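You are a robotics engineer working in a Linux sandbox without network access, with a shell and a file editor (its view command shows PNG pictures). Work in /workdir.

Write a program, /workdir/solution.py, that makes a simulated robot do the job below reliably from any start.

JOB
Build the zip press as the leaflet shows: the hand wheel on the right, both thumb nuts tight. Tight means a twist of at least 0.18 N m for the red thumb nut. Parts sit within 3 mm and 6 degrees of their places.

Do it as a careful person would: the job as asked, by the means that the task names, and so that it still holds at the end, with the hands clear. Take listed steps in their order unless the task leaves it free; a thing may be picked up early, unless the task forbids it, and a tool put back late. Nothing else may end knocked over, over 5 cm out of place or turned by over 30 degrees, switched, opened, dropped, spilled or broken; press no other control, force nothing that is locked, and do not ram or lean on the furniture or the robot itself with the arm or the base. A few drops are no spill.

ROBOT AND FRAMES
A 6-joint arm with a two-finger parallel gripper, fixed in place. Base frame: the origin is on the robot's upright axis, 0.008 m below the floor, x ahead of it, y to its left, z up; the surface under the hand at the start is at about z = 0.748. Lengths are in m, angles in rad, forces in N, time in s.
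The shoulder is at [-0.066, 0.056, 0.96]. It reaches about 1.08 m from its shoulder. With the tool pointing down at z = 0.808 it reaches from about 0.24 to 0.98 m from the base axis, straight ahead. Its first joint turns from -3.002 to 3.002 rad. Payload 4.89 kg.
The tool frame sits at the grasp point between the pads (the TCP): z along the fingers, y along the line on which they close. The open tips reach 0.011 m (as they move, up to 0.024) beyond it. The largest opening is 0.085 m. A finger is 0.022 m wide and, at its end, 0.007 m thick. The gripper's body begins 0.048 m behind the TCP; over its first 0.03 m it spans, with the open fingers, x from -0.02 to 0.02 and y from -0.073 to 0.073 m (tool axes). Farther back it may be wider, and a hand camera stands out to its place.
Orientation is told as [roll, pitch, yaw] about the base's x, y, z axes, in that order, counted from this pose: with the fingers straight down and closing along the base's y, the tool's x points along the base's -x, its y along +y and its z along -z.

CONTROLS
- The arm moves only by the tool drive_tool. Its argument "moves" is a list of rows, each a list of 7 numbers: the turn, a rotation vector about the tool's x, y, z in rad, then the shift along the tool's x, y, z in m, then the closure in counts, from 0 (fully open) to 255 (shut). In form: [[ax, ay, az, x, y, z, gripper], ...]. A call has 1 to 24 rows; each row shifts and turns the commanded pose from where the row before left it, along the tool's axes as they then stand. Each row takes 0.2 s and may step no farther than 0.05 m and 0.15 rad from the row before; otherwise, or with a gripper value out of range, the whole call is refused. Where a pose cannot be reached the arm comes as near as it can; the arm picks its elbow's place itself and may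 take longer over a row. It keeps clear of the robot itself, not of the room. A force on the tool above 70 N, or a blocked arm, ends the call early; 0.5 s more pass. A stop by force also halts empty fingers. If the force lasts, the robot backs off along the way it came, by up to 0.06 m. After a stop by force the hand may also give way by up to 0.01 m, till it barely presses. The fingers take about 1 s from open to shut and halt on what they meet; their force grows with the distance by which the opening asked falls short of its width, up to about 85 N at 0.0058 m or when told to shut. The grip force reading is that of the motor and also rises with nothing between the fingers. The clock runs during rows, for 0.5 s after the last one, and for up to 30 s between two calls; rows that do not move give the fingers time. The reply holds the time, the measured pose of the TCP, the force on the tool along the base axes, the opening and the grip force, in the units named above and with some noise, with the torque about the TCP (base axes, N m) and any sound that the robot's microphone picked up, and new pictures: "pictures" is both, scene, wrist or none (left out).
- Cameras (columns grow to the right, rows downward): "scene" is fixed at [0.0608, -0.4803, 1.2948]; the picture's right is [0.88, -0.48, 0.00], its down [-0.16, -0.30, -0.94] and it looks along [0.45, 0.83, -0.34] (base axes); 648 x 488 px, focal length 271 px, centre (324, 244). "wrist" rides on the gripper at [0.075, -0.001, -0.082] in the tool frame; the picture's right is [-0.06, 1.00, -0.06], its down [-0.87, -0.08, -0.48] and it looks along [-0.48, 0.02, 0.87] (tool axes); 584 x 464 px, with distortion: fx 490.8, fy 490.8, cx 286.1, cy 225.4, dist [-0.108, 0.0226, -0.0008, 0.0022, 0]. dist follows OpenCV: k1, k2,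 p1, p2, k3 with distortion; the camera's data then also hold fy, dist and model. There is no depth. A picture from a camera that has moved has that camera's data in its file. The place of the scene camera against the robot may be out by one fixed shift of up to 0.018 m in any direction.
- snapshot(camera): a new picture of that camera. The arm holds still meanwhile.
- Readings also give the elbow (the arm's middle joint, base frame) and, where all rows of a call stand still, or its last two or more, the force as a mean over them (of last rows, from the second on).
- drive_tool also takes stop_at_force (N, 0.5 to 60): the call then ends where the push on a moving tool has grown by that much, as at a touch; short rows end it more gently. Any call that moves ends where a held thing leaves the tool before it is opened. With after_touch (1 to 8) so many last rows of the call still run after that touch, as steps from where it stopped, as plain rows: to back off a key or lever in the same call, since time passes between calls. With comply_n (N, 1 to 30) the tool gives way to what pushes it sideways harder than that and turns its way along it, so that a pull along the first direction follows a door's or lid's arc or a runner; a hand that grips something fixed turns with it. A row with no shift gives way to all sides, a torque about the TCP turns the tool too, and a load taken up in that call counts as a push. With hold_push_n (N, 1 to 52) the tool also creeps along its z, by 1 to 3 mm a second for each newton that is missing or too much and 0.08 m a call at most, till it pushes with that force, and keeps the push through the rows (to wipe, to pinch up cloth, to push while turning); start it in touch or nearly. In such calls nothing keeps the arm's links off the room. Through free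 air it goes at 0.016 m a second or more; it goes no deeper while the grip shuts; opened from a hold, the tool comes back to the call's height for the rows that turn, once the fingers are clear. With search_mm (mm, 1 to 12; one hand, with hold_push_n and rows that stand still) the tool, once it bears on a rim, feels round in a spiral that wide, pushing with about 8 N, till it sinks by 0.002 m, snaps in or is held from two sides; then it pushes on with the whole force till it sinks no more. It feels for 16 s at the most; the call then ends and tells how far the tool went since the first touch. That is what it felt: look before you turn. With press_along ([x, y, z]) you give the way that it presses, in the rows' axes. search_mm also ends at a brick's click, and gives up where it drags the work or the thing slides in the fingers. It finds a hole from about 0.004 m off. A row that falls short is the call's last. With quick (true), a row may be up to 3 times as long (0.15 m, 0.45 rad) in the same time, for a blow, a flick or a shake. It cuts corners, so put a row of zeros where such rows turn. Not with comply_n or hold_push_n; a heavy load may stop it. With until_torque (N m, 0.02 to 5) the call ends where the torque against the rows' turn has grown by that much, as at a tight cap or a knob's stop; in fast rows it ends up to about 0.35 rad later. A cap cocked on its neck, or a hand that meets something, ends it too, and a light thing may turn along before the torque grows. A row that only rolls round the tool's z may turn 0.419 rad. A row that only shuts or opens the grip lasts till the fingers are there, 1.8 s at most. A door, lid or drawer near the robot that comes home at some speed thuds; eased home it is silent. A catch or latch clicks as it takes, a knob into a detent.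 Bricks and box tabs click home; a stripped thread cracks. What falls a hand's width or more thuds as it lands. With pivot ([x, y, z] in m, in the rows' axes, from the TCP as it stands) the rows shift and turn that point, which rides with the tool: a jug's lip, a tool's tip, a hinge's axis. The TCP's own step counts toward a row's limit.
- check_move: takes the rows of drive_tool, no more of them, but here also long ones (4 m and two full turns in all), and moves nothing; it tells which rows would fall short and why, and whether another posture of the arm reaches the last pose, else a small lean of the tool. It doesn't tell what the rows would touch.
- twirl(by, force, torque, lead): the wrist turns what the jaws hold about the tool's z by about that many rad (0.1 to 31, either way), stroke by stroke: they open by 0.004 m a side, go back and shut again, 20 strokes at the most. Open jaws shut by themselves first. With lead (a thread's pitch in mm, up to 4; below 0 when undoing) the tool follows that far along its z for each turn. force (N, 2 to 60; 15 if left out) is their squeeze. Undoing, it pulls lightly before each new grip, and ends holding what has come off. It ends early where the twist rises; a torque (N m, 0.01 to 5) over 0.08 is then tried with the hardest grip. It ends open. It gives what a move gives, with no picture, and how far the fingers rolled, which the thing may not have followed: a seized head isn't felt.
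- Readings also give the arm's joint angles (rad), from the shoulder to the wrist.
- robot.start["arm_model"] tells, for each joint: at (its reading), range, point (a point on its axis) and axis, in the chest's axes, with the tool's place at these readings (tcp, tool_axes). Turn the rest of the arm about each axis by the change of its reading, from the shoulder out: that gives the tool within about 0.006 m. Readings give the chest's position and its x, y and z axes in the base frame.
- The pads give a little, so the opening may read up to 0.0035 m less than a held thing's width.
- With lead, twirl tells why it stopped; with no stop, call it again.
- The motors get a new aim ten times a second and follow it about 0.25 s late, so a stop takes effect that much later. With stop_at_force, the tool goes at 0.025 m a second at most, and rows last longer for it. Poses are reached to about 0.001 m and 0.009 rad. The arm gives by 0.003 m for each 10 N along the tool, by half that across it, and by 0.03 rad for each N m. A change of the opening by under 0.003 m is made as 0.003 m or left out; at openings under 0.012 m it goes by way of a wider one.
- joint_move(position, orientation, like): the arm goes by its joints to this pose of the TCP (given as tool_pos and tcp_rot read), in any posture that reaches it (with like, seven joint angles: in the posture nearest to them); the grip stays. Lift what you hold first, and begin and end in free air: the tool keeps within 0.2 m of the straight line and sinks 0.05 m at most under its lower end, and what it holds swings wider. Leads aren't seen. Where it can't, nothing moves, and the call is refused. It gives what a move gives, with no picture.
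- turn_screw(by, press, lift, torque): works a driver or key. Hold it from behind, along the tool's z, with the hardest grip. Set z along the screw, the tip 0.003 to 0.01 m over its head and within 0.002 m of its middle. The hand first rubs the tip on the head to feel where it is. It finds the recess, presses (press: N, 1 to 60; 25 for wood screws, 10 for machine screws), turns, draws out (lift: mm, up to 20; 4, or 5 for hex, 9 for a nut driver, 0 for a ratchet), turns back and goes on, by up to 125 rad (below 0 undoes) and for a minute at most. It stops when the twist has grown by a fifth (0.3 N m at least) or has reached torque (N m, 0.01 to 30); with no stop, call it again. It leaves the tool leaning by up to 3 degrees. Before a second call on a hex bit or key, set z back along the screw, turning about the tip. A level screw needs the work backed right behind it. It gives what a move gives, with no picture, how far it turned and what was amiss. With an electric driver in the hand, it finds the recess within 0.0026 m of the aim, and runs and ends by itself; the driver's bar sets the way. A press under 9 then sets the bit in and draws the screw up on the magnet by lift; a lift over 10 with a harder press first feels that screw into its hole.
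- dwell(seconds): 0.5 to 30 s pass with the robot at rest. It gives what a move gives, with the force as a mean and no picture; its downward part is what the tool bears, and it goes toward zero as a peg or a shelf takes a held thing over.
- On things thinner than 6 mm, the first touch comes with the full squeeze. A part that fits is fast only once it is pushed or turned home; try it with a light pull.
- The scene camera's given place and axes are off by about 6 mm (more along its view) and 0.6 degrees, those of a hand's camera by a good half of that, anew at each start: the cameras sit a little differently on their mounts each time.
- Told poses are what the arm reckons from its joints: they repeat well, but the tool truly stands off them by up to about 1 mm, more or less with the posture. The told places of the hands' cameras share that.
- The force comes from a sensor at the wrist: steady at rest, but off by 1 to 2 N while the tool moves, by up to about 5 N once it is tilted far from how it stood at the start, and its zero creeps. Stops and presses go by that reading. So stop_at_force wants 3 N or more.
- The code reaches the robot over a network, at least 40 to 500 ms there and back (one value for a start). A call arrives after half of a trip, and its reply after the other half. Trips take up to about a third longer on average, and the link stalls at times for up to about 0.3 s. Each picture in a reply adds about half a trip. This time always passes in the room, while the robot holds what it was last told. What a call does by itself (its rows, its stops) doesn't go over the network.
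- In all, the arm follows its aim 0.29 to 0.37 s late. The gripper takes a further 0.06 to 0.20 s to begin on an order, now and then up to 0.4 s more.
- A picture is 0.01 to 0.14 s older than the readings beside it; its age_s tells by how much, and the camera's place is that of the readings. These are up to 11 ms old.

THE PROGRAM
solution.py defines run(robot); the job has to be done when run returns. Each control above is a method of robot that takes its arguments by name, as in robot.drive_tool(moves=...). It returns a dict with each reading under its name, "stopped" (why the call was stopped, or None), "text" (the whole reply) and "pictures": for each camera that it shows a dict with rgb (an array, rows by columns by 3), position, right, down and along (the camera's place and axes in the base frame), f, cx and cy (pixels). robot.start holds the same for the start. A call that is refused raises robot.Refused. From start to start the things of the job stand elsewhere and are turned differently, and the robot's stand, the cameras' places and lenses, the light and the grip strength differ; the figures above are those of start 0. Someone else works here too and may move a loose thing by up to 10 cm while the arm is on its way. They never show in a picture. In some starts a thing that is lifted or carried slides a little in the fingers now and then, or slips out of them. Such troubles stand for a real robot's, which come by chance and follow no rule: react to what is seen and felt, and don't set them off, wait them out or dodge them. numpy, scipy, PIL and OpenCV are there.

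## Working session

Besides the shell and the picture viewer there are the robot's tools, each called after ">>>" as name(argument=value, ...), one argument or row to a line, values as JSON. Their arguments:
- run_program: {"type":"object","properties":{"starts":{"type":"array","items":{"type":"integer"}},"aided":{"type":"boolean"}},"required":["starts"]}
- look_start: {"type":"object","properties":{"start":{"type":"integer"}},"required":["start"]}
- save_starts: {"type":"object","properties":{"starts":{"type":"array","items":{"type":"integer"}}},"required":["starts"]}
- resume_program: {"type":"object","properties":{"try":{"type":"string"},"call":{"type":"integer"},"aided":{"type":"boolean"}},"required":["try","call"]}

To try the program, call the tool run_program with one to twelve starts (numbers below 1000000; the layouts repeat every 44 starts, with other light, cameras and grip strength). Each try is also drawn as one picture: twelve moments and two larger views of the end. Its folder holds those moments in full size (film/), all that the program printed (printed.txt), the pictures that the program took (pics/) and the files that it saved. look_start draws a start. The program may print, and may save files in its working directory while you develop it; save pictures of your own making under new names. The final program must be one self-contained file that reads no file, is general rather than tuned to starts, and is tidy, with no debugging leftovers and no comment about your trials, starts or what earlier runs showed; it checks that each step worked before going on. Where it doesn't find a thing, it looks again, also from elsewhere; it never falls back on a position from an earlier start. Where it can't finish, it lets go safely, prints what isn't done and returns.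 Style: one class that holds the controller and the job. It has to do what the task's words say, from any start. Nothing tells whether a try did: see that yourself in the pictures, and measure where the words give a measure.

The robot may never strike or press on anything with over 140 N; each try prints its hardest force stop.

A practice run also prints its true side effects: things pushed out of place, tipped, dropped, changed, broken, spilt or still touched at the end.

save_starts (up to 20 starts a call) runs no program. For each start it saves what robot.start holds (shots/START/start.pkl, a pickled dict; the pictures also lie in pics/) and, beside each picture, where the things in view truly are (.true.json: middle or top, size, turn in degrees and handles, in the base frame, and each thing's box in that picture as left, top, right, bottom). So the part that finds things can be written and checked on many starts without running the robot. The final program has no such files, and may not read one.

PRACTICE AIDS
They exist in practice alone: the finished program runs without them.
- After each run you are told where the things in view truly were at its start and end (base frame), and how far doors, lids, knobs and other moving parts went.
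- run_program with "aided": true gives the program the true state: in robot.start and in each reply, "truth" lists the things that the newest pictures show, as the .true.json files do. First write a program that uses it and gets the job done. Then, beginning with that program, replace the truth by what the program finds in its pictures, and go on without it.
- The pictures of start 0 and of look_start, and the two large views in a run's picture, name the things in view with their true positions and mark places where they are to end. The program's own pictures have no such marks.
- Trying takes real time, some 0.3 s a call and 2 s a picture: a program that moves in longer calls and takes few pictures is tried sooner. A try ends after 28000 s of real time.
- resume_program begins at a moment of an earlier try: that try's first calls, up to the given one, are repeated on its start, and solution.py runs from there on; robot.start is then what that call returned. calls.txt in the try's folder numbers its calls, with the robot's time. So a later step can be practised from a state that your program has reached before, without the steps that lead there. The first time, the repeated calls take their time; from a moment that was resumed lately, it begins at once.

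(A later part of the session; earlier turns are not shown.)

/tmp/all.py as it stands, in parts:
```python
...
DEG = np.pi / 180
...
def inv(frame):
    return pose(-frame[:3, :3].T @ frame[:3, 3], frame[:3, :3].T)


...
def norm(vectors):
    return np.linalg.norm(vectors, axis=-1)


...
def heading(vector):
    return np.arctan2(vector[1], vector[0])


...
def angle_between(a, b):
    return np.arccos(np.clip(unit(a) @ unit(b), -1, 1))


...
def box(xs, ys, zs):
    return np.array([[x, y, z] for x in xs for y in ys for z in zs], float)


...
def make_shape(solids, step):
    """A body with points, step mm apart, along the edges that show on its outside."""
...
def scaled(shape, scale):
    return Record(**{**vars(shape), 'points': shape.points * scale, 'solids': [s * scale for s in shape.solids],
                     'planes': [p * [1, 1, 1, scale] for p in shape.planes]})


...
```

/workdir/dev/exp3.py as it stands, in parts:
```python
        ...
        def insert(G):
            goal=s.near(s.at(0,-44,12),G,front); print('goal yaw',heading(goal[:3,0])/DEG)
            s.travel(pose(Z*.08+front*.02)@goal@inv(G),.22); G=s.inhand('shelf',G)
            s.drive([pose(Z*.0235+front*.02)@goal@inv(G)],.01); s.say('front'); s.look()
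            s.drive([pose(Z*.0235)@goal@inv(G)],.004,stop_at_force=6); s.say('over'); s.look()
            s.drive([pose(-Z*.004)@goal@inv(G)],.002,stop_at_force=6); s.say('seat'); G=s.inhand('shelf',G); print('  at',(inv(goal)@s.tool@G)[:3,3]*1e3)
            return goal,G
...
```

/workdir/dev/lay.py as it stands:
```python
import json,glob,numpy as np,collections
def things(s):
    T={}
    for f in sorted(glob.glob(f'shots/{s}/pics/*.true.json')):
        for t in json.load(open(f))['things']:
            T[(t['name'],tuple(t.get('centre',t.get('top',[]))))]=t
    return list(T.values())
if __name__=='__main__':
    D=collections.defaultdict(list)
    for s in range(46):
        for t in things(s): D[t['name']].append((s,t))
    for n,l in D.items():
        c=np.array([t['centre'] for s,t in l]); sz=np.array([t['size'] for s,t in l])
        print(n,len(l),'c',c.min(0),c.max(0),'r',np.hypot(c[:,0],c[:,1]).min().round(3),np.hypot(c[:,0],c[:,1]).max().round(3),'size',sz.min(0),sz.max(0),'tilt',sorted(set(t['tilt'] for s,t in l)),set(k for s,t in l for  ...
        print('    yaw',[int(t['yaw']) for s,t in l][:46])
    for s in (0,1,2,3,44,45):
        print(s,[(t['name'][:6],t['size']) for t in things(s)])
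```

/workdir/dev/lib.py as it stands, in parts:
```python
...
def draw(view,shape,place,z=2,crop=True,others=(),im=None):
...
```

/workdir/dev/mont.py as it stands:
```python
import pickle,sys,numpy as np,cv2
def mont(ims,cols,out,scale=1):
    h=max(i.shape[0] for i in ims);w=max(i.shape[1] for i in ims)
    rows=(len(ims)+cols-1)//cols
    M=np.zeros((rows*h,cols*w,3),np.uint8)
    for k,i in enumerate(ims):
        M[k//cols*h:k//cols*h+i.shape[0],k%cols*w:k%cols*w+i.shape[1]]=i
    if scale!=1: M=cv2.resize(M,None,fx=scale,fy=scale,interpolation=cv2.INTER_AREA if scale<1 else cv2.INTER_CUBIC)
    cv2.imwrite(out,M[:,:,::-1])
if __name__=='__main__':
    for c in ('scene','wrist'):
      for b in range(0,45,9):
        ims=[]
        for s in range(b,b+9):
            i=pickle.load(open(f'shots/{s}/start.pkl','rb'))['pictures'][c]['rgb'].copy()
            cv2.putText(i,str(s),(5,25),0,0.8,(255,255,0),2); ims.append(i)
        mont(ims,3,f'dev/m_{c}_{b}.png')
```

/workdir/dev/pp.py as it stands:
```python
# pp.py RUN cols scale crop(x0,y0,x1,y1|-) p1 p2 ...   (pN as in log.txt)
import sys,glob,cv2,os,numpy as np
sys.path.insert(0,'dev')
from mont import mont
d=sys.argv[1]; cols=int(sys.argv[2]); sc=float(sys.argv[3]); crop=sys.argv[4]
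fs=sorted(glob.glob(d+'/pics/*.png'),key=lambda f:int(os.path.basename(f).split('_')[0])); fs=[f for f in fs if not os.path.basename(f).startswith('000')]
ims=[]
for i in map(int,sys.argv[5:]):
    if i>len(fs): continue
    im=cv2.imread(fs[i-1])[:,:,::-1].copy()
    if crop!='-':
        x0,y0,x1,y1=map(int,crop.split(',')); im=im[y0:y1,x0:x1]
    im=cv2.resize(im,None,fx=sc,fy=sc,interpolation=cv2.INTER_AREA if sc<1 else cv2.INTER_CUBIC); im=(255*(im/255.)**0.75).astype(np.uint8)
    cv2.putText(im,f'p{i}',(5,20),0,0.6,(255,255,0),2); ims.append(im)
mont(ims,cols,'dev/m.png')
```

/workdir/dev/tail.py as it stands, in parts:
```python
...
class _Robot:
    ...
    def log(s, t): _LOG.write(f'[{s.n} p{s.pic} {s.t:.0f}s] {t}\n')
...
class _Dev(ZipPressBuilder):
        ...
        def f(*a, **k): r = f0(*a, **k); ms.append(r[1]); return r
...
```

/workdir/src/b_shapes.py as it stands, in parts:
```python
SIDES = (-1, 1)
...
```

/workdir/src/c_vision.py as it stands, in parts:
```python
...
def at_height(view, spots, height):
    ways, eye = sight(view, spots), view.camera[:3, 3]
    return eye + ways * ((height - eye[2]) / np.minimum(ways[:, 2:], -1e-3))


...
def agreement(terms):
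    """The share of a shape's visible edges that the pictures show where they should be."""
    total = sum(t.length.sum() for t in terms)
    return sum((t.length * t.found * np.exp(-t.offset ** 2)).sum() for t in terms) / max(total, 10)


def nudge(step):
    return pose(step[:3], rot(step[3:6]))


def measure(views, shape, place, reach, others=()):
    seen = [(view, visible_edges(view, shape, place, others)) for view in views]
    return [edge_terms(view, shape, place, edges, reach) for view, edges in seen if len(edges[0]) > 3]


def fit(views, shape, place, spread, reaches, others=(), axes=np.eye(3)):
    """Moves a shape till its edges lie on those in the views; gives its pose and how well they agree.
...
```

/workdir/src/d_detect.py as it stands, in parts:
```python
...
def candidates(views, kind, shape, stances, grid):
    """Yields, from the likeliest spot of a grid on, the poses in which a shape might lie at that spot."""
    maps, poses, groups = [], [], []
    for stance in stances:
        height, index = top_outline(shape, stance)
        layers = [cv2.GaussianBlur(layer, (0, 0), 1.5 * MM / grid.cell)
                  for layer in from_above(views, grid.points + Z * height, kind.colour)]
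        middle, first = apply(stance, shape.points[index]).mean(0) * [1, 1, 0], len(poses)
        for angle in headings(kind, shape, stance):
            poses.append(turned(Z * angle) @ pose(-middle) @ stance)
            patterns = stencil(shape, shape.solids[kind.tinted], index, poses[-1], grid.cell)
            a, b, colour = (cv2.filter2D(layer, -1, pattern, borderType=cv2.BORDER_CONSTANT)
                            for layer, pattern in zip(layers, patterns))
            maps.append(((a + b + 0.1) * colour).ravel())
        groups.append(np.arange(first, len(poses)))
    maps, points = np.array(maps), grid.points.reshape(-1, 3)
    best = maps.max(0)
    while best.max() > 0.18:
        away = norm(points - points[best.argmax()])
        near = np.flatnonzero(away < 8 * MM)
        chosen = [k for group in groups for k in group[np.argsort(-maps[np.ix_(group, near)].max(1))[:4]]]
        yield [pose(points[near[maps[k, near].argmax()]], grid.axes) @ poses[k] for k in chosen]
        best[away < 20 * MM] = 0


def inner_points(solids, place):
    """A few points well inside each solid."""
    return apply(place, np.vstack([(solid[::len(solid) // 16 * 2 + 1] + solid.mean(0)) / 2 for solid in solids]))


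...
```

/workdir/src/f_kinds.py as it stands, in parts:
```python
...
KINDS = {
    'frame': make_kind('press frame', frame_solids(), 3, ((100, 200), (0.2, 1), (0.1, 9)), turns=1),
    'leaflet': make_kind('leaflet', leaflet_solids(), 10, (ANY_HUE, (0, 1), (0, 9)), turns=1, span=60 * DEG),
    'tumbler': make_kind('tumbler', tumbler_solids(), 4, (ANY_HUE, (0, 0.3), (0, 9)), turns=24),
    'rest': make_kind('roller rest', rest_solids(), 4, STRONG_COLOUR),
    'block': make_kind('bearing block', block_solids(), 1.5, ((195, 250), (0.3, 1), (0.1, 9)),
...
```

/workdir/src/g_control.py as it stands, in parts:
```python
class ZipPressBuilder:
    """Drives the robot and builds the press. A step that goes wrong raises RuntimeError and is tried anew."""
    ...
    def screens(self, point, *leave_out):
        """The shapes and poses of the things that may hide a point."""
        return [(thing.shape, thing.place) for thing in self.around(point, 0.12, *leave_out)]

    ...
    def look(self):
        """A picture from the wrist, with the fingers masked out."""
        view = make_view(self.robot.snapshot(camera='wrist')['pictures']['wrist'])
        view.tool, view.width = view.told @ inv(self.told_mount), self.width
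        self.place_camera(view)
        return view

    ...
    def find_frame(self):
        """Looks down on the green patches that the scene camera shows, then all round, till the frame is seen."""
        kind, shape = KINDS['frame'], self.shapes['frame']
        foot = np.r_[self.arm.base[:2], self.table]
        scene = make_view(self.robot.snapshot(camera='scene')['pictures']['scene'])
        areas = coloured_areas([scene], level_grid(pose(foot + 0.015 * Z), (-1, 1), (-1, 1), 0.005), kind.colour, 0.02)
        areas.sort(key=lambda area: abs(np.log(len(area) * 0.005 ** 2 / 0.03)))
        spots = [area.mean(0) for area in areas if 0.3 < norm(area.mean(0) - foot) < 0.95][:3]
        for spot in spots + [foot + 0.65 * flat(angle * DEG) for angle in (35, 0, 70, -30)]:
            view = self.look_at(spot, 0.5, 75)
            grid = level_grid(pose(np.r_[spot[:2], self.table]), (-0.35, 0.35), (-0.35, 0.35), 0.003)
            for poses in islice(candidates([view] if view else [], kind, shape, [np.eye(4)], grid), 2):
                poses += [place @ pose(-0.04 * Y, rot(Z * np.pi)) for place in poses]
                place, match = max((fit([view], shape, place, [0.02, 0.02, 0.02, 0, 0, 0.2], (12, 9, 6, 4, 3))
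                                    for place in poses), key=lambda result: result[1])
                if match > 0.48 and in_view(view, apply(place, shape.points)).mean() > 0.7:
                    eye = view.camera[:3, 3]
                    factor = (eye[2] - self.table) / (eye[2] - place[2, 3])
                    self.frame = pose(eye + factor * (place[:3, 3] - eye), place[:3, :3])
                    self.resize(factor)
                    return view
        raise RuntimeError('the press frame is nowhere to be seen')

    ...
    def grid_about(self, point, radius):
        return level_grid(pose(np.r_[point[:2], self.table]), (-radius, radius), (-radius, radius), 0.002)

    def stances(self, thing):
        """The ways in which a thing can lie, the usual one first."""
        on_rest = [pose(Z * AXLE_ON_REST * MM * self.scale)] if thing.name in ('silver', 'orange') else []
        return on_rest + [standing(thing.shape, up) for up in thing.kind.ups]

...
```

View /workdir/dev/m.png

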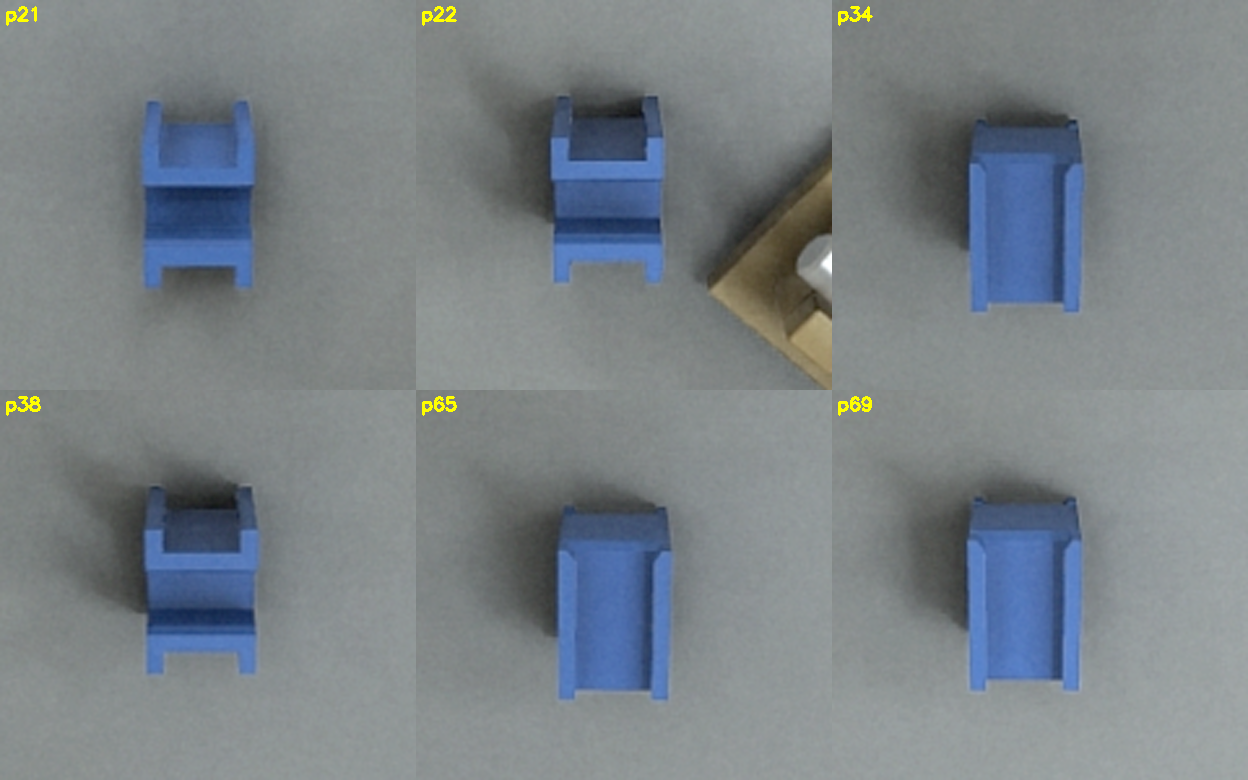

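```bash
cd /workdir; sed -i 's/the force on the tool changed by as much as was asked.*/FORCE/' runs/013_start*/log.txt; grep -v "drive1 \[\]" runs/013_start0/log.txt | cut -c1-170 | sed -n '178,290p' | grep -v "drive1[12] \[\(6\|20\)\]"
```

```text
[265 p80 524s]   hold 0.86 w-0.6 at [ 4.2  0.  15.4] d[0.2 0.  0.5] [ 0.  -0.1 -0.1]
[268 p81 530s]   hold 0.86 w-0.6 at [ 4.2  0.  15.3] d[ 0.1  0.  -0.1] [0.  0.1 0. ]
[270 p81 534s]    drive9 [12] [ 4.2 -0.9 95.2] F[ 0.3  0.  -1.4] w28.6 
[271 p81 536s]    drive7 [12] [ 4.2 -0.2 80.5] F[-1.   0.6  8.8] w28.6 
[271 p81 536s]   lowered [-0.  -0.  -0.2]
[275 p82 542s]   match orange 0.91 v1 g1 [ 0.3 -0.8 65. ] yaw0 tip0 moved [ 0.3 -0.8 -0.5]
[275 p82 542s] STEP bridge plate
[277 p83 545s]   match bridge 0.93 v1 g8 [350.9 -59.6  -0. ] yaw46 tip0 moved [ 0.8  0.4 -0. ]
[277 p83 545s] PICK bridge [350.9 -59.6  -0. ] yaw46 tip0 tilt0 w50/62 cost0.2 -> final [ 0.   0.  71.9] yaw-0 tip0
[279 p84 548s]   match bridge 0.81 v1 g1 [350.6 -59.6  -0. ] yaw45 tip0 moved [-0.3 -0.  -0. ]
[282 p85 552s]   hold 0.91 w-0.3 at [-0.9  0.1 27. ] d[-0.9  0.1 -0.7] [-0.1  0.1 -0.1]
[285 p86 560s]   hold 0.89 w-0.3 at [-0.9  0.1 27. ] d[0. 0. 0.] [-0.1  0.   0. ]
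[287 p86 562s]    drive5 [12] [ -0.4   0.5 116.3] F[-0.1 -0.4 -1.4] w49.3 
[288 p86 565s]    drive8 [12] [-0.7  0.7 98.4] F[-0.3 -0.7 -0.2] w49.3 ["stopped in row 8: FORCE
[288 p86 565s]   lowered [ 0.2  1.  -0.5]
[292 p87 570s]   match bridge 0.94 v1 g1 [ 0.5 -0.6 72. ] yaw0 tip0 moved [ 0.5 -0.6  0.1]
[292 p87 570s] STEP left thumb nut
[294 p88 575s]   match nut 0.72 v1 g10 [-49.6 154.2   0. ] yaw44 tip0 moved [-0.2  0.1 -0. ]
[294 p88 575s]   match nut 0.79 v1 g1 [-169.4  141.2   -0. ] yaw-0 tip0 moved [ 0.1 -0.  -0. ]
[294 p88 575s] PICK nut [-49.6 154.2   0. ] yaw44 tip0 tilt0 w26/38 cost0.2 -> final [-59.5  17.3  91.3] yaw-0 tip0
[296 p89 578s]   match nut 0.64 v1 g1 [-49.6 154.1   0. ] yaw44 tip0 moved [-0.  -0.2 -0. ]
[299 p90 583s]   hold 0.60 w-0.3 at [-1.2  0.1 28.9] d[-1.2  0.1  0.9] [ 0.1 -0.1  0. ]
[302 p91 590s]   hold 0.61 w-0.6 at [-0.8  0.1 28.4] d[ 0.4  0.  -0.5] [-0.   1.3  0. ]
[304 p91 593s]    drive3 [6] [-61.   17.4 129.6] F[-0.2 -0.4  0.2] w25.2 
[305 p91 594s]    drive10 [6] [-61.   17.9 123.9] F[-0.1  0.3 -0.1] w25.2 ["stopped in row 6: FORCE
[305 p91 594s]   lowered [-0.2  0.7  4.3]
[306 p91 665s]    twirl0 [31, 15, 0.3, 1.0] [-59.4  19.  123.3] F[-0.3  0.3 -0.3] w38.1 ['fingers rolled: 16.755', 'strokes: 6']
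[307 p91 666s]    drive2 [8] [-59.6  17.  120.2] F[-0.4  0.1 -0.2] w37.7 
[308 p91 738s]    twirl0 [31, 15, 0.3, 1.0] [-59.3  17.8 117.2] F[-0.9  0.3 -0.5] w37.7 ['fingers rolled: 13.404', 'strokes: 7', 'stopped: the twist at the wrist rose to 
[309 p91 739s]    drive2 [8] [-59.1  17.7 119.6] F[-0.6  0.6 -0.3] w37.7 
[310 p91 751s]    twirl0 [31, 15, 0.3, 1.0] [-58.8  17.6 119.3] F[-0.6  0.3 -0.5] w37.7 ['fingers rolled: 0.017', 'strokes: 2', 'stopped: the twist at the wrist rose to t
[313 p92 756s]   match nut 0.72 v1 g1 [-59.2  17.1  91.1] yaw0 tip0 moved [ 0.3 -0.2 -0.2]
[313 p92 756s] STEP right thumb nut
[315 p93 760s]   match nut 0.72 v1 g10 [-169.5  141.2    0. ] yaw44 tip0 moved [-0.3  0.1 -0. ]
[315 p93 760s] PICK nut [-169.5  141.2    0. ] yaw44 tip0 tilt0 w26/38 cost0.2 -> final [ 59.5 -17.3  91.3] yaw-0 tip0
[317 p94 763s]   match nut 0.65 v1 g1 [-169.7  141.1    0. ] yaw44 tip0 moved [-0.2 -0.1 -0. ]
[319 p94 767s]   hold 0.00 w-25.8 at [-0.  0. 28.] d[0. 0. 0.] [0. 0. 0.]
[321 p94 771s] TROUBLE the thumb nut isn't in the fingers
[322 p94 774s]    drive15 [25] [-169.7  141.2  155.1] F[-0.6  0.3 -0.3] w38.1 
[322 p94 774s] STEP right thumb nut
[324 p95 778s]   match nut 0.77 v1 g10 [-222.2  158.7    0. ] yaw45 tip0 moved [ 0.9  0.7 -0. ]
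[326 p96 780s]   match nut 0.74 v1 g10 [-222.1  159.     0. ] yaw45 tip0 moved [-0.3  0.1 -0. ]
[326 p96 780s] PICK nut [-222.1  159.     0. ] yaw45 tip0 tilt0 w26/38 cost0.2 -> final [ 59.5 -17.3  91.3] yaw-0 tip0
[328 p97 783s]   match nut 0.65 v1 g1 [-222.1  158.7    0. ] yaw45 tip0 moved [-0.  -0.3 -0. ]
[331 p98 788s]   hold 0.58 w-0.3 at [-0.1  0.  29.2] d[-0.1  0.   1.2] [ 0.  -0.2 -0. ]
[335 p99 798s]   hold 0.60 w-0.3 at [-0.5  0.  29.5] d[-0.4 -0.   0.3] [-0.1 -0.5  0. ]
[337 p99 800s]    drive3 [6] [ 59.3 -16.9 130.8] F[-0.4  0.6 -0.5] w25.5 
[338 p99 802s]    drive10 [6] [ 59.2 -16.5 124.1] F[-1.1  0.6  0.2] w25.5 ["stopped in row 7: FORCE
[338 p99 802s]   lowered [-0.3  0.8  3.3]
[339 p99 872s]    twirl0 [31, 15, 0.3, 1.0] [ 59.7 -17.1 122. ] F[-0.4 -0.  -0. ] w38.1 ['fingers rolled: 17.104', 'strokes: 6']
[340 p99 873s]    drive1 [8] [ 59.  -16.9 121.1] F[-0.6  0.2 -0.1] w38.1 
[341 p99 944s]    twirl0 [31, 15, 0.3, 1.0] [ 59.6 -16.5 120.2] F[-0.6  0.3  0.2] w38.1 ['fingers rolled: 13.404', 'strokes: 7', 'stopped: the twist at the wrist rose to 
[342 p99 945s]    drive1 [8] [ 60.  -17.1 120.9] F[-0.6  0.3  0.2] w38.1 
[343 p99 959s]    twirl0 [31, 15, 0.3, 1.0] [ 59.5 -17.4 120.2] F[-0.6  0.1 -0.3] w38.1 ['fingers rolled: 0.14', 'strokes: 2', 'stopped: the twist at the wrist rose to th
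[346 p100 963s]   match nut 0.68 v1 g1 [ 59.2 -17.3  90.5] yaw-0 tip0 moved [-0.3 -0.1 -0.7]
[346 p100 963s] STEP feed shelf
[348 p101 966s]   match shelf 0.43 v1 g16 [340.5 149.8  -0. ] yaw83 tip0 moved [ 0.7 -1.2 -0. ]
[348 p101 966s]   match shelf 0.12 v1 g16 [288.6 143.9   0. ] yaw82 tip0 moved [1.1 0.7 0. ]
[348 p101 966s]   match shelf 0.17 v1 g16 [310.9  77.5  19.6] yaw171 tip82 moved [ -8.2 -29.3  19.6]
[348 p101 966s]   match shelf 0.24 v1 g16 [300.9 137.8  34.5] yaw172 tip75 moved [-34.7  -0.4  34.5]
[348 p101 966s]   match shelf 0.16 v1 g16 [396.6 176.9   0. ] yaw82 tip0 moved [-2.2 -0.2  0. ]
[354 p104 976s]   match shelf 0.68 v3 g16 [341.  149.3   0. ] yaw82 tip0 moved [-0.2 -0.2  0. ]
[356 p105 983s]   match shelf 0.44 v1 g16 [340.4 149.7  -0. ] yaw82 tip0 moved [ 0.8 -1.  -0. ]
[356 p105 983s]   match shelf 0.11 v1 g16 [262.8 139.3  34.5] yaw174 tip75 moved [-25.9  -5.1  34.5]
[356 p105 983s]   match shelf 0.11 v1 g16 [393.6 179.5   0. ] yaw85 tip0 moved [ 0.6 -0.2  0. ]
[356 p105 983s]   match shelf 0.17 v1 g16 [312.8  77.3  19.6] yaw174 tip82 moved [ -6.1 -29.3  19.6]
[356 p105 983s]   match shelf 0.15 v1 g16 [368.2 183.4  42.7] yaw-11 tip180 moved [ 7.8 -0.1 42.7]
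[362 p108 993s]   match shelf 0.66 v3 g16 [341.  149.3  -0. ] yaw82 tip0 moved [-0.  -2.9 -0. ]
[364 p109 1000s]   match shelf 0.46 v1 g16 [340.5 149.6  -0. ] yaw82 tip0 moved [ 1. -1. -0.]
[364 p109 1000s] PICK shelf [340.5 149.6  -0. ] yaw82 tip0 tilt0 w3/15 cost0.2 -> final [  0.  -43.6  11.9] yaw-0 tip0
[366 p110 1004s]   match shelf 0.55 v1 g1 [341.  150.1  -0. ] yaw82 tip0 moved [ 0.5  0.4 -0. ]
[369 p111 1009s]   hold 0.69 w0.9 at [-10.   42.8  63.9] d[-0.1 -0.3  0.9] [0.1 0.5 0. ]
[372 p112 1016s]   hold 0.77 w0.9 at [-10.1  42.8  64.3] d[-0.1  0.   0.4] [-0.1  0.1 -0.1]
[374 p112 1021s]    drive18 [6] [ 42.5 -54.8  99.9] F[-0.7 -0.  -0.6] w4.1 
[375 p112 1026s]    drive19 [6] [ 43.  -54.3  75. ] F[ 0.3 -0.4  3.5] w4.1 
[375 p112 1026s]   lowered [-0.   0.1 -1. ]
[379 p113 1031s]   match shelf 0.63 v1 g1 [  0.  -43.5  10.1] yaw-0 tip0 moved [ 0.   0.1 -1.8]
[380 p113 1032s]    drive1 [25] [  1.4 -52.6 156.3] F[-0.3  0.4  0.1] w85.3 
```

```bash
cd /workdir && grep "PICK\|TROUBLE\|lowered\|twirl\|FORCE" runs/013_start34/log.txt | cut -c1-150
```

```text
[39 p20 92s] PICK block [41.4 50.8 -0. ] yaw1 tip0 tilt0 w19/31 cost0.0 -> final [-55.7   0.   11.1] yaw0 tip0
[51 p23 119s]   lowered [-0.2 -0.  -0.5]
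[59 p26 136s] PICK block [ -41.8 -188.4   -0. ] yaw18 tip0 tilt0 w19/31 cost0.1 -> final [55.7  0.  11.1] yaw0 tip0
[71 p29 164s]   lowered [ 0.1  0.6 -0.6]
[77 p31 175s] PICK bridge [154.3  43.9  -0. ] yaw53 tip0 tilt0 w46/58 cost0.6 -> PARK [ -35. -235.    0.] yaw41 tip0
[89 p34 203s]    drive6 [5] [ -35.4 -234.9   28.7] F[ 0.2 -0.6  2.9] w46.4 ["stopped in row 6: FORCE
[89 p34 203s]   lowered [ 0.1  0.4 -0.1]
[93 p35 212s] PICK silver [ 166.5 -167.    28.8] yaw-30 tip0 tilt0 w27/39 cost0.4 -> final [-0.   0.  33.4] yaw0 tip0
[104 p38 237s]   lowered [0.8 0.8 0.3]
[110 p40 250s] PICK block [-207.5   80.8    0. ] yaw62 tip0 tilt0 w19/31 cost0.2 -> final [-55.7  -0.   39. ] yaw0 tip0
[121 p43 275s]   lowered [-0.3  0.7 -0.6]
[127 p45 288s] PICK block [-15.9  67.3  27.8] yaw114 tip180 tilt35 w19/31 cost19.5 -> PARK [223.9   9.1  13.5] yaw-94 tip90
[140 p48 324s]    drive6 [5] [228.8   8.6  29.3] F[0.2 0.6 4.9] w19.2 ["stopped in row 6: FORCE
[140 p48 324s]   lowered [ 0.1  0.3 -0.2]
[144 p49 334s] PICK block [196.9  10.7  13.5] yaw87 tip90 tilt35 w19/31 cost3.8 -> PARK [210.  10.   0.] yaw-94 tip0
[158 p52 373s]    drive6 [5] [229.2   7.9  28.7] F[0.1 0.9 5. ] w19.2 ["stopped in row 6: FORCE
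[158 p52 373s]   lowered [ 1.  -0.9  0. ]
[162 p53 380s] PICK block [209.7   8.9  -0. ] yaw86 tip0 tilt0 w19/31 cost0.2 -> final [55.7 -0.  39. ] yaw0 tip0
[173 p56 406s]   lowered [-0.1  0.7 -0.6]
[179 p58 418s] PICK orange [-254.    -7.8   28.8] yaw-15 tip0 tilt0 w27/39 cost0.4 -> final [ 0.  -0.  61.2] yaw0 tip0
[191 p61 446s]   lowered [0.1 0.  0. ]
[197 p63 456s] PICK bridge [ -35.1 -234.9    0. ] yaw41 tip0 tilt0 w46/58 cost0.3 -> final [-0.   0.  67.3] yaw0 tip0
[208 p66 480s]    drive7 [12] [ 0.4  0.4 95.4] F[ 0.5 -0.1  1.1] w46.1 ["stopped in row 7: FORCE
[208 p66 480s]   lowered [ 0.2  0.5 -0.1]
[214 p68 494s] PICK nut [-290.8  194.3    0. ] yaw39 tip0 tilt20 w24/36 cost3.0 -> PARK [-105. -165.    0.] yaw41 tip0
[226 p71 523s]    drive6 [5] [-110.9 -169.2   30.2] F[ 0.1 -0.6  0.1] w24.0 ["stopped in row 6: FORCE
[226 p71 523s]   lowered [ 0.5  0.8 -0.5]
[230 p72 530s] PICK nut [-105.2 -164.8   -0. ] yaw42 tip0 tilt0 w24/36 cost0.2 -> final [-55.7  16.1  85.4] yaw0 tip0
[241 p75 554s]    drive9 [6] [-56.8  16.4 118. ] F[0.2 0.2 0.8] w23.7 ["stopped in row 6: FORCE
[241 p75 554s]   lowered [-0.1  0.4  4. ]
[242 p75 623s]    twirl0 [31, 15, 0.3, 1.0] [-56.2  16.9 116.1] F[0.3 0.3 0.2] w35.2 ['fingers rolled: 16.93', 'strokes: 6']
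[244 p75 694s]    twirl0 [31, 15, 0.3, 1.0] [-55.7  16.5 111.8] F[1.1 0.7 0.3] w34.7 ['fingers rolled: 14.765', 'strokes: 7', 'stopped: the twist at t
[246 p75 709s]    twirl0 [31, 15, 0.3, 1.0] [-55.8  16.2 113.3] F[ 0.7  0.4 -0. ] w34.7 ['fingers rolled: 0.0', 'strokes: 2', 'stopped: the twist at t
[251 p77 721s] PICK nut [-339.2  217.4    0. ] yaw42 tip0 tilt28 w24/36 cost3.7 -> PARK [-105. -165.    0.] yaw41 tip0
[263 p80 751s]    drive6 [5] [-114.6 -172.7   28.9] F[-0.2 -0.3 -0.3] w24.0 ["stopped in row 6: FORCE
[263 p80 751s]   lowered [-0.5  0.7 -0.7]
[267 p81 760s] PICK nut [-106.  -165.7   -0. ] yaw42 tip0 tilt0 w24/36 cost0.2 -> final [ 55.7 -16.1  85.4] yaw0 tip0
[278 p84 783s]    drive9 [6] [ 54.6 -16.1 117.9] F[ 1.6  0.1 -0. ] w24.0 ["stopped in row 6: FORCE
[278 p84 783s]   lowered [-0.4  0.3  4.1]
[279 p84 853s]    twirl0 [31, 15, 0.3, 1.0] [ 55.4 -15.6 116.8] F[ 0.7 -0.  -0.6] w35.2 ['fingers rolled: 17.104', 'strokes: 6']
[281 p84 927s]    twirl0 [31, 15, 0.3, 1.0] [ 55.1 -16.  112.6] F[ 1.  -0.2  0.1] w34.7 ['fingers rolled: 14.591', 'strokes: 7', 'stopped: the twist a
[283 p84 942s]    twirl0 [31, 15, 0.3, 1.0] [ 55.9 -15.9 113.6] F[ 1.1 -0.1 -0.1] w35.2 ['fingers rolled: 0.0', 'strokes: 2', 'stopped: the twist at t
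[288 p86 952s] PICK shelf [  5.6 153.3  -0. ] yaw22 tip0 tilt0 w3/15 cost0.1 -> final [ -0.  -40.8  11.1] yaw0 tip0
[299 p89 981s]   lowered [-0.8  0.6 -1. ]
```

```bash
cd /workdir && ls runs/013_start0 runs/013_start0/film; cat runs/013_start0/printed.txt; ls runs/013_start0/*.json runs/013_start0/*.txt; cat dev/t_world.py dev/t_plan.py; python3 - <<'E'
import json
d=json.load(open('shots/0/pics/000_scene.true.json')) if 0 else None
import glob; f=glob.glob('/workdir/shots/0/**/*.true.json',recursive=True); print(f)
print(open(f[0]).read()[:2500])
E
```

```text
runs/013_start0:
calls.txt
film
film.png
log.pkl
log.txt
pics
printed.txt
solution.py

runs/013_start0/film:
00_0s.png
01_23s.png
02_81s.png
03_112s.png
04_146s.png
05_185s.png
06_267s.png
07_333s.png
08_411s.png
09_509s.png
10_872s.png
11_1034s.png
right thumb nut: the thumb nut isn't in the fingers
The zip press is built.
['park block', 'park block', 'park bridge', 'park block', 'park block', 'park block', 'park block'] cpu 66
frame [493.2 457.6 747.4] -45.7 0.992
runs/013_start0/calls.txt
runs/013_start0/log.txt
runs/013_start0/printed.txt
import sys; sys.path.insert(0,'dev')
from lib import *
import time
C=pickle.load(open('dev/cal.pkl','rb')); os.makedirs('dev/worlds',exist_ok=True)
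NAME=dict(block='blue',silver='silver',orange='orange',bridge='yellow',nut='red',shelf='white',tumbler='tumbler')
for s in (map(int,sys.argv[1:]) if sys.argv[1:] else sorted(SURV)):
    b,V=offline(s); b.frame,k,b.mount_error=C[s]; b.resize(k); b.table=b.frame[2,3]; V=V[:13]; T=things(s)
    for v in V: b.place_camera(v)
    t=time.time(); b.find_fixtures(V); t1=time.time()
    for name in (*PARTS,'tumbler'): b.find(b.add_thing(name,loose=True),V,level_grid(b.frame,WORK_X,WORK_Y,.002),1)
    line=''
    for th in b.things:
        line+=' '+th.name[:4]
        if th.place is None: line+=':NONE'
        elif th.name in NAME: line+=':%.0f'%min([norm(centre(th.shape,th.place)[:2]-t_['centre'][:2])*1e3 for t_ in T if t_['name'].startswith(NAME[th.name])]+[999])
        elif th.name=='carton': q=apply(inv(b.frame)@th.place,th.shape.points); line+=str(q.min(0)[:2])
        elif th.name=='leaflet' and s in LEAF: line+=str((apply(inv(th.place),LEAF[s][:3])*1e3).round())
    print(s,line,round(t1-t),round(time.time()-t1))
    pickle.dump(dict(frame=b.frame,scale=k,things=[(t.name,t.place,t.shape if t.name in('carton','leaflet') else None) for t in b.things]),open(f'dev/worlds/{s}.pkl','wb'))
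import sys; sys.path.insert(0,'dev')
from lib import *
import time
class Fake:
    Refused=KeyError
    def __init__(s,st): s.start=st; s.T=pose(st['tool_pos'],Rotation.from_euler('xyz',st['tcp_rot']).as_matrix()@DOWN); s.w=.085; s.t=0; s.hw=0
    def rep(s,**k): return {'tool_pos':s.T[:3,3].copy(),'tcp_rot':Rotation.from_matrix(s.T[:3,:3]@DOWN).as_euler('xyz'),'gripper_width':s.w,'stopped':None,'text':'',**k}
    def drive_tool(s,moves,**k):
        for m in moves:
            assert norm(np.array(m[:3]))<.15 and norm(np.array(m[3:6]))<.05
            s.T=s.T@pose(m[3:6],rot(m[:3])); s.t+=.2
        s.t+=.7; s.w=.085*(1-m[6]/255) if m[6]<255 else s.hw; return s.rep()
    def twirl(s,**k): s.w=.037; return s.rep(text='rose to the torque')
class P(ZipPressBuilder):
    log=''
    def look(s):
        v=make_view(s.robot.start['pictures']['wrist']) if not hasattr(s,'v') else s.v; s.v=v; v.told=s.tool@s.told_mount; v.tool=s.tool; v.width=s.width; s.place_camera(v); return v
    def match(s,thing,views,g,spread=None): return g[0],.8
    def find(s,thing,*a): return True
    def measure_hold(s,w): pass
    def look_at(s,*a,**k):
        v=super().look_at(*a,**k)
        if v is None: s.log+=' NOVIEW'
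        return v
    def pick(s,part,g):
        s.robot.hw=g.width; s.log+=f" {part.name[:3]}{'' if g.target.final else '>PARK'}({angle_between(g.tool[:3,2],-Z)/DEG:.0f},{g.cost:.1f},{s.room_to_take(part,g)*1e3:.0f})"; super().pick(part,g)
def world(s,cls=P):
    W=pickle.load(open(f'dev/worlds/{s}.pkl','rb')); b=cls(Fake(start_of(s))); b.frame=W['frame']; b.table=b.frame[2,3]; b.resize(W['scale'])
    for n,p,sh in W['things']: b.add_thing(n,p,sh,n in PARTS)
    b.survey=lambda:True; return b
if __name__=='__main__':
  for s in map(int,sys.argv[1:]):
    b=world(s); t=time.time(); b.build(); print(s,b.log,'sim',round(b.robot.t),'cpu',round(time.time()-t),flush=True)
['/workdir/shots/0/pics/000_wrist.true.json', '/workdir/shots/0/pics/000_scene.true.json']
{"time_s": 0.0, "things": [{"name": "blue bearing block", "centre": [0.355, 0.839, 0.762], "size": [0.021, 0.029, 0.03], "yaw": 129.0, "tilt": 0, "foot_top_z": [0.748, 0.777], "box": [508, 228, 555, 275]}, {"name": "blue bearing block", "centre": [0.624, 0.539, 0.762], "size": [0.021, 0.029, 0.03], "yaw": -95.0, "tilt": 0, "foot_top_z": [0.748, 0.777], "box": [236, 442, 254, 476]}, {"name": "blue bearing block", "centre": [0.397, 0.641, 0.762], "size": [0.021, 0.029, 0.03], "yaw": -166.0, "tilt": 0, "foot_top_z": [0.748, 0.777], "box": [308, 284, 346, 327]}, {"name": "blue bearing block", "centre": [0.222, 0.378, 0.762], "size": [0.021, 0.029, 0.03], "yaw": 112.0, "tilt": 0, "foot_top_z": [0.748, 0.777], "box": [-24, 130, 27, 183]}, {"name": "silver drive roller", "centre": [0.495, 0.233, 0.778], "size": [0.174, 0.044, 0.044], "yaw": -76.0, "tilt": 11, "foot_top_z": [0.753, 0.804], "box": [-21, 387, -1, 420]}, {"name": "orange rubber roller", "centre": [0.293, 0.675, 0.778], "size": [0.147, 0.029, 0.029], "yaw": -28.0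, "tilt": 11, "foot_top_z": [0.761, 0.795], "box": [322, 134, 417, 284]}, {"name": "yellow bridge plate", "centre": [0.62, 0.337, 0.757], "size": [0.148, 0.049, 0.019], "yaw": -39.0, "tilt": 0, "foot_top_z": [0.748, 0.767], "box": [81, 427, 127, 473]}, {"name": "white feed shelf", "centre": [0.839, 0.318, 0.769], "size": [0.089, 0.049, 0.043], "yaw": 36.0, "tilt": 0, "foot_top_z": [0.748, 0.79]}, {"name": "red thumb nut", "centre": [0.57, 0.602, 0.756], "size": [0.026, 0.026, 0.016], "yaw": 171.0, "tilt": 0, "foot_top_z": [0.748, 0.763], "box": [283, 412, 306, 434]}, {"name": "red thumb nut", "centre": [0.477, 0.678, 0.756], "size": [0.026, 0.026, 0.016], "yaw": 2.0, "tilt": 0, "foot_top_z": [0.748, 0.763], "box": [348, 347, 375, 372]}, {"name": "tumbler", "centre": [0.229, 0.512, 0.794], "size": [0.08, 0.078, 0.092], "yaw": -22.0, "tilt": 0, "foot_top_z": [0.748, 0.84], "box": [84, 102, 208, 241]}, {"name": "wooden roller rest", "centre": [0.293, 0.675, 0.764], "size": [0.148, 0.049, 0.034], "yaw": -28.0, "tilt": 0, "foot_top_z": [0.748, 0.781], "box": [300, 114, 429, 281]}]}ls: cannot access 'runs/013_start0/*.json': No such file or directory
```

```bash
cd /workdir && python3 - <<'E'
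import re
def sub(f,a,b):
    s=open(f).read(); assert s.count(a)==1,(f,a,s.count(a)); open(f,'w').write(s.replace(a,b))
sub('src/d_detect.py',"""        groups.append(np.arange(first, len(poses)))
""","""        groups += np.array_split(np.arange(first, len(poses)), min(4, len(poses) - first))
""")
sub('src/d_detect.py',"""        chosen = [k for group in groups for k in group[np.argsort(-maps[np.ix_(group, near)].max(1))[:4]]]
""","""        merit = maps[:, near].max(1)
        chosen = sorted((group[merit[group].argmax()] for group in groups), key=lambda k: -merit[k])
""")
sub('src/c_vision.py','''def nudge(step):''','''def evidence(terms):
    """Like agreement, but it favours the pose that accounts for more of what the pictures show."""
    return (agreement(terms) - 0.4) * np.sqrt(sum(t.length.sum() for t in terms))


def nudge(step):''')
sub('src/g_control.py',"""                           key=lambda result: result[1])
        points = inner_points(thing.shape.solids[thing.kind.tinted], place)""","""                           key=lambda result: evidence(measure(views, thing.shape, result[0], 2, screens)))
        points = inner_points(thing.shape.solids[thing.kind.tinted], place)""")
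E
cat >> dev/lib.py <<'E'
def replay(d):
    """builder with the state at the first STEP of a run + function giving view pN with the things as they were then"""
    L=pickle.load(open(d+'/log.pkl','rb')); st=pickle.loads(L['states'][min(L['states'])][1])
    b=ZipPressBuilder.__new__(ZipPressBuilder); vars(b).update(st); b.robot=Record()
    for t in b.things: t.kind=KINDS.get(t.name)
    fs=sorted(glob.glob(d+'/pics/*.png'),key=lambda f:int(os.path.basename(f).split('_')[0])); fs=[f for f in fs if not os.path.basename(f).startswith('000')]
    def view(n):
        k=[k for k in L['kept'] if k['pic']==n][0]; f=fs[n-1]
        p=json.load(open(f[:-3]+'json')); p['rgb']=cv2.imread(f)[:,:,::-1].copy()
        b.robot.snapshot=lambda camera:{'pictures':{'wrist':p}}; b.width=k['width']
        for t,(nm,pl,lo) in zip(b.things,k['things']): t.place=pl; t.loose=lo
        v=b.look(); v.rgb=p['rgb']; v.kept=k; return v
    return b,view
def rel(b,P):
    Q=inv(b.frame)@P
    return f'{(Q[:3,3]*1e3).round(1)} yaw{heading(Q[:3,0])/DEG:.0f} tip{angle_between(Q[:3,2], Z)/DEG:.0f}'
E
cat > /tmp/a.py <<'E'
import sys; sys.path.insert(0,'dev')
from lib import *
for d,name,ps in (('runs/013_start0','block',(21,22,28,29,30,34,38,52,56,61,65,69)),('runs/013_start34','block',(20,26,45,49,53)),('runs/013_start0','nut',(88,93,95)),('runs/013_start34','nut',(68,72,77)),('runs/013_start0','shelf',(101,109)),('runs/013_start34','shelf',(86,)),('runs/013_start0','bridge',(43,83))):
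  b,view=replay(d)
  for n in ps:
    v=view(n); spot=at_height(v,[[286,225]],b.table+.015)[0]
    th=min([t for t in b.things if t.name==name and t.place is not None],key=lambda t:norm(t.place[:3,3]-spot))
    g=next(candidates([v],th.kind,th.shape,b.stances(th),b.grid_about(spot,.08)))
    sc=b.screens(spot,th); R={}
    for G in g:
        P,m=fit([v],th.shape,G,(0.005,0.005,0,0,0,.2),(6,4,2),sc); t=measure([v],th.shape,P,2,sc); k=(round(angle_between(P[:3,2],Z)/DEG),round(abs(P[2,0])))
        R[k]=max(R.get(k,(-99,)),(round(evidence(t),1),round(m,2),round(sum(x.length.sum() for x in t))))
    print(name,n,' '.join(f'{k}:{r[0]}/{r[1]}/{r[2]}' for k,r in sorted(R.items(),key=lambda x:-x[1][0])))
E
python3 /tmp/a.py
```

```text
block 21 (0, 0):4.8/0.77/167 (180, 0):4.4/0.8/117 (90, 0):-0.1/0.39/145 (90, 1):-2.2/0.21/127
block 22 (0, 0):5.6/0.83/167 (180, 0):4.6/0.83/117 (90, 0):0.1/0.41/174 (90, 1):-1.3/0.29/143
block 28 (0, 0):5.7/0.84/167 (180, 0):4.8/0.85/117 (90, 0):0.6/0.45/145 (90, 1):-2.0/0.23/140
block 29 (90, 0):0.2/0.42/146 (180, 0):-1.3/0.29/129 (90, 1):-1.3/0.3/156 (0, 0):-2.1/0.24/175
block 30 (0, 0):4.9/0.78/168 (180, 0):4.7/0.84/118 (90, 0):-0.1/0.39/145 (90, 1):-2.9/0.14/127
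block 34 (90, 0):2.7/0.61/174 (180, 0):0.4/0.43/116 (0, 0):-1.3/0.3/165 (90, 1):-2.2/0.22/142
block 38 (0, 0):5.7/0.84/167 (180, 0):1.5/0.54/116 (90, 0):0.3/0.43/145 (90, 1):-1.9/0.24/143
block 52 (0, 0):5.7/0.84/167 (180, 0):1.4/0.53/116 (90, 0):0.4/0.43/145 (90, 1):-1.5/0.26/124
block 56 (0, 0):6.0/0.86/167 (180, 0):4.7/0.83/117 (90, 0):-0.0/0.4/174 (90, 1):-2.5/0.17/127
block 61 (90, 0):-0.7/0.35/165 (180, 0):-1.1/0.3/124 (90, 1):-1.8/0.26/152 (0, 0):-2.5/0.22/177
block 65 (90, 0):5.2/0.83/146 (180, 0):0.3/0.43/116 (0, 0):-1.3/0.3/167 (90, 1):-1.8/0.26/169
block 69 (90, 0):5.5/0.85/146 (180, 0):0.3/0.43/115 (0, 0):-1.2/0.3/165 (90, 1):-2.1/0.24/161
block 20 (0, 0):6.0/0.89/149 (180, 0):4.3/0.8/115 (90, 1):-0.6/0.35/120 (90, 0):-1.1/0.29/96
block 26 (0, 0):6.6/0.91/167 (180, 0):0.8/0.48/116 (90, 0):0.3/0.42/146 (90, 1):-1.3/0.29/148
block 45 (0, 0):5.0/0.79/168 (180, 0):1.6/0.55/117 (90, 0):0.2/0.41/146 (90, 1):-1.3/0.29/144
block 49 (90, 0):6.0/0.9/146 (180, 0):1.8/0.57/118 (90, 1):-0.0/0.4/146 (0, 0):-0.4/0.37/165
block 53 (0, 0):5.3/0.81/167 (180, 0):2.2/0.6/116 (90, 0):0.8/0.47/145 (90, 1):-0.5/0.36/169
nut 88 (0, 0):3.6/0.72/124 (180, 0):1.3/0.52/121 (47, 1):0.3/0.43/119 (90, 1):-1.2/0.28/103
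nut 93 (0, 0):3.5/0.72/124 (180, 0):1.4/0.53/121 (47, 1):0.1/0.41/120 (90, 1):-1.4/0.26/100
nut 95 (0, 0):4.3/0.79/121 (180, 0):1.3/0.52/122 (90, 1):0.0/0.4/106 (47, 1):-1.4/0.27/110
nut 68 (0, 0):4.7/0.84/116 (180, 0):2.4/0.62/118 (90, 1):-0.1/0.39/107 (47, 1):-0.8/0.33/124
nut 72 (0, 0):4.0/0.76/124 (180, 0):1.5/0.53/121 (47, 1):0.7/0.47/121 (90, 1):-0.3/0.37/102
nut 77 (0, 0):4.6/0.82/117 (180, 0):2.8/0.66/117 (47, 1):2.1/0.59/121 (90, 1):0.8/0.48/112
shelf 101 (0, 0):0.5/0.44/212 (180, 0):-3.4/0.18/244 (82, 0):-3.5/0.17/225 (75, 1):-4.1/0.1/186
shelf 109 (0, 0):-0.0/0.4/212 (82, 0):-3.4/0.17/226 (180, 0):-3.5/0.18/244 (75, 1):-4.0/0.13/211
shelf 86 (0, 0):1.3/0.49/214 (82, 0):-2.2/0.25/225 (75, 1):-2.3/0.24/200 (180, 0):-3.0/0.2/225
bridge 43 (0, 0):7.0/0.92/184 (180, 0):-3.0/0.2/221
bridge 83 (0, 0):7.2/0.93/184 (180, 0):-0.7/0.35/221
```

```bash
cd /workdir && cat > /tmp/b.py <<'E'
import sys; sys.path.insert(0,'dev')
from lib import *
ims=[]
for d,name,ps in (('runs/013_start0','shelf',(101,110,113)),('runs/013_start34','shelf',(86,87,90))):
  b,view=replay(d)
  for n in ps:
    v=view(n); th=[t for t in b.things if t.name==name][0]
    P,m=fit([v],th.shape,th.place,(0.005,0.005,0,0,0,.2),(6,4,2),b.screens(th.place[:3,3],th)); print(n,m,v.grain)
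    im=draw(v,th.shape,P,2); ims.append(im[:520,:520])
mont(ims,3,'dev/m.png')
E
python3 /tmp/b.py
```

```text
101 0.47499171408656116 1.202610731124878
110 0.5518737255928532 1.2015936374664307
113 0.49826870929622613 1.279052734375
86 0.6339634266652202 1.3727834224700928
87 0.5848241131478352 1.3245289325714111
90 0.6350810310358089 1.3305811882019043
```

View /workdir/dev/m.png

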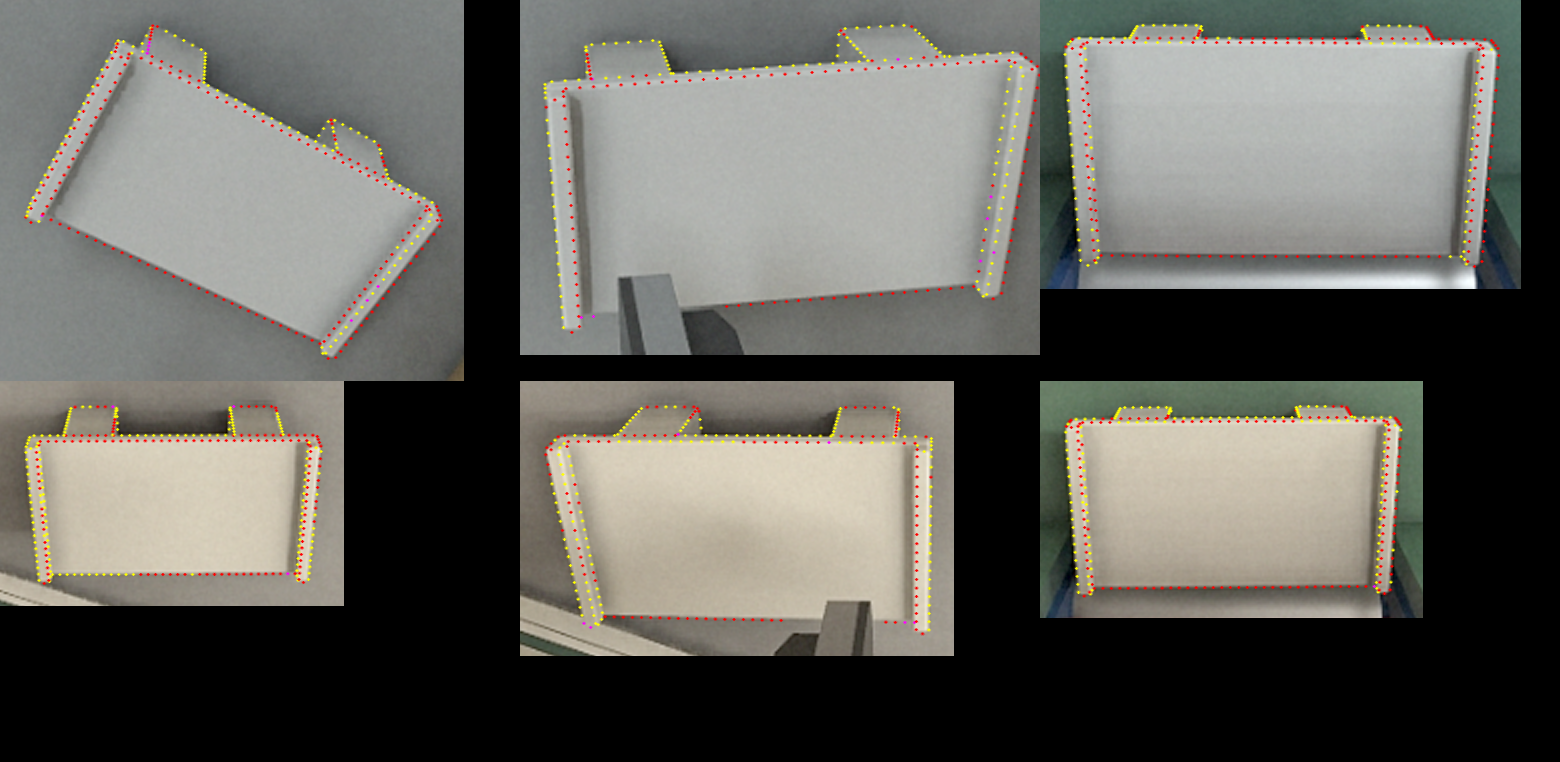

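```bash
cd /workdir && cat > /tmp/c.py <<'E'
import sys; sys.path.insert(0,'dev')
from lib import *
sets=[]
for d,name,groups in (('runs/013_start0','shelf',((101,102,103,104,110),(113,))),('runs/013_start34','shelf',((86,87),(90,)))):
  b,view=replay(d)
  for ps in groups:
    V=[view(n) for n in ps[::-1]]; th=[t for t in b.things if t.name==name][0]
    sets.append([V,th.place.copy(),b.scale,b.screens(th.place[:3,3],th)])
def solids(p):
    d0,d1,ri,ro,top,hy,l0,l1,ly,dx,ry=p
    s=[box((-dx,dx),(-hy,hy),(d0,d1))]
    for k in SIDES: s+=[box((ri*k,ro*k),(-ry,ry),(d1,top)),box((l0*k,l1*k),(-ly,ly),(0,d0))]
    return s
def score(p,show=False):
    sh=make_shape(solids(p),2.5); out=[]; ims=[]
    for S in sets:
        V,P,k,sc=S; s=scaled(sh,k); P,m=fit(V,s,P,(.005,.005,0,0,0,.1),(3,2),sc); out.append(m)
        if show: ims+=[draw(v,s,P,2)[:420,:520] for v in V[:2]]
    if show: mont(ims,3,'dev/m.png'); print(out)
    return np.dot(out,[3,1,2,1])/7
p=np.array([34,38,41.8,45,43,25,20,36,20,45,25.]); best=score(p); print(best)
dirs=list(np.eye(11))+[np.array([1,1,0,0,0,0,0,0,0,0,0.]),np.array([1,1,0,0,1,0,0,0,0,0,0.]),np.array([0,0,1,1,0,0,0,0,0,1,0.]),np.array([0,0,0,1,0,0,0,0,0,1,0.])]
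for st in (1,1,.5,.5,.25):
    for e in dirs:
        for sg in SIDES:
            q=p+e*st*sg; s=score(q)
            if s>best: p,best=q,s; break
    print(p,best)
score(p,True)
E
time python3 /tmp/c.py
```

```text
0.5731230401791897
[35.  37.  41.8 45.  42.  25.  20.  36.  20.  45.  25. ] 0.6772587462315992
[35.  37.  41.8 45.  42.  25.  20.  36.  20.  45.  25. ] 0.6772587462315992
[35.  37.  41.3 45.  42.  25.  20.  36.  19.5 45.  25. ] 0.7100430387457697
[35.  37.  41.3 45.  42.  25.  20.  36.  19.5 45.  25. ] 0.7100430387457697
[35.   37.25 41.3  45.   42.   25.   20.   36.   19.5  44.75 25.  ] 0.7143734670170628
[np.float64(0.6933843443428853), np.float64(0.7620825954838909), np.float64(0.6960714227828754), np.float64(0.766235795041142)]
real	0m13.015s
user	0m12.838s
sys	0m0.140s
```

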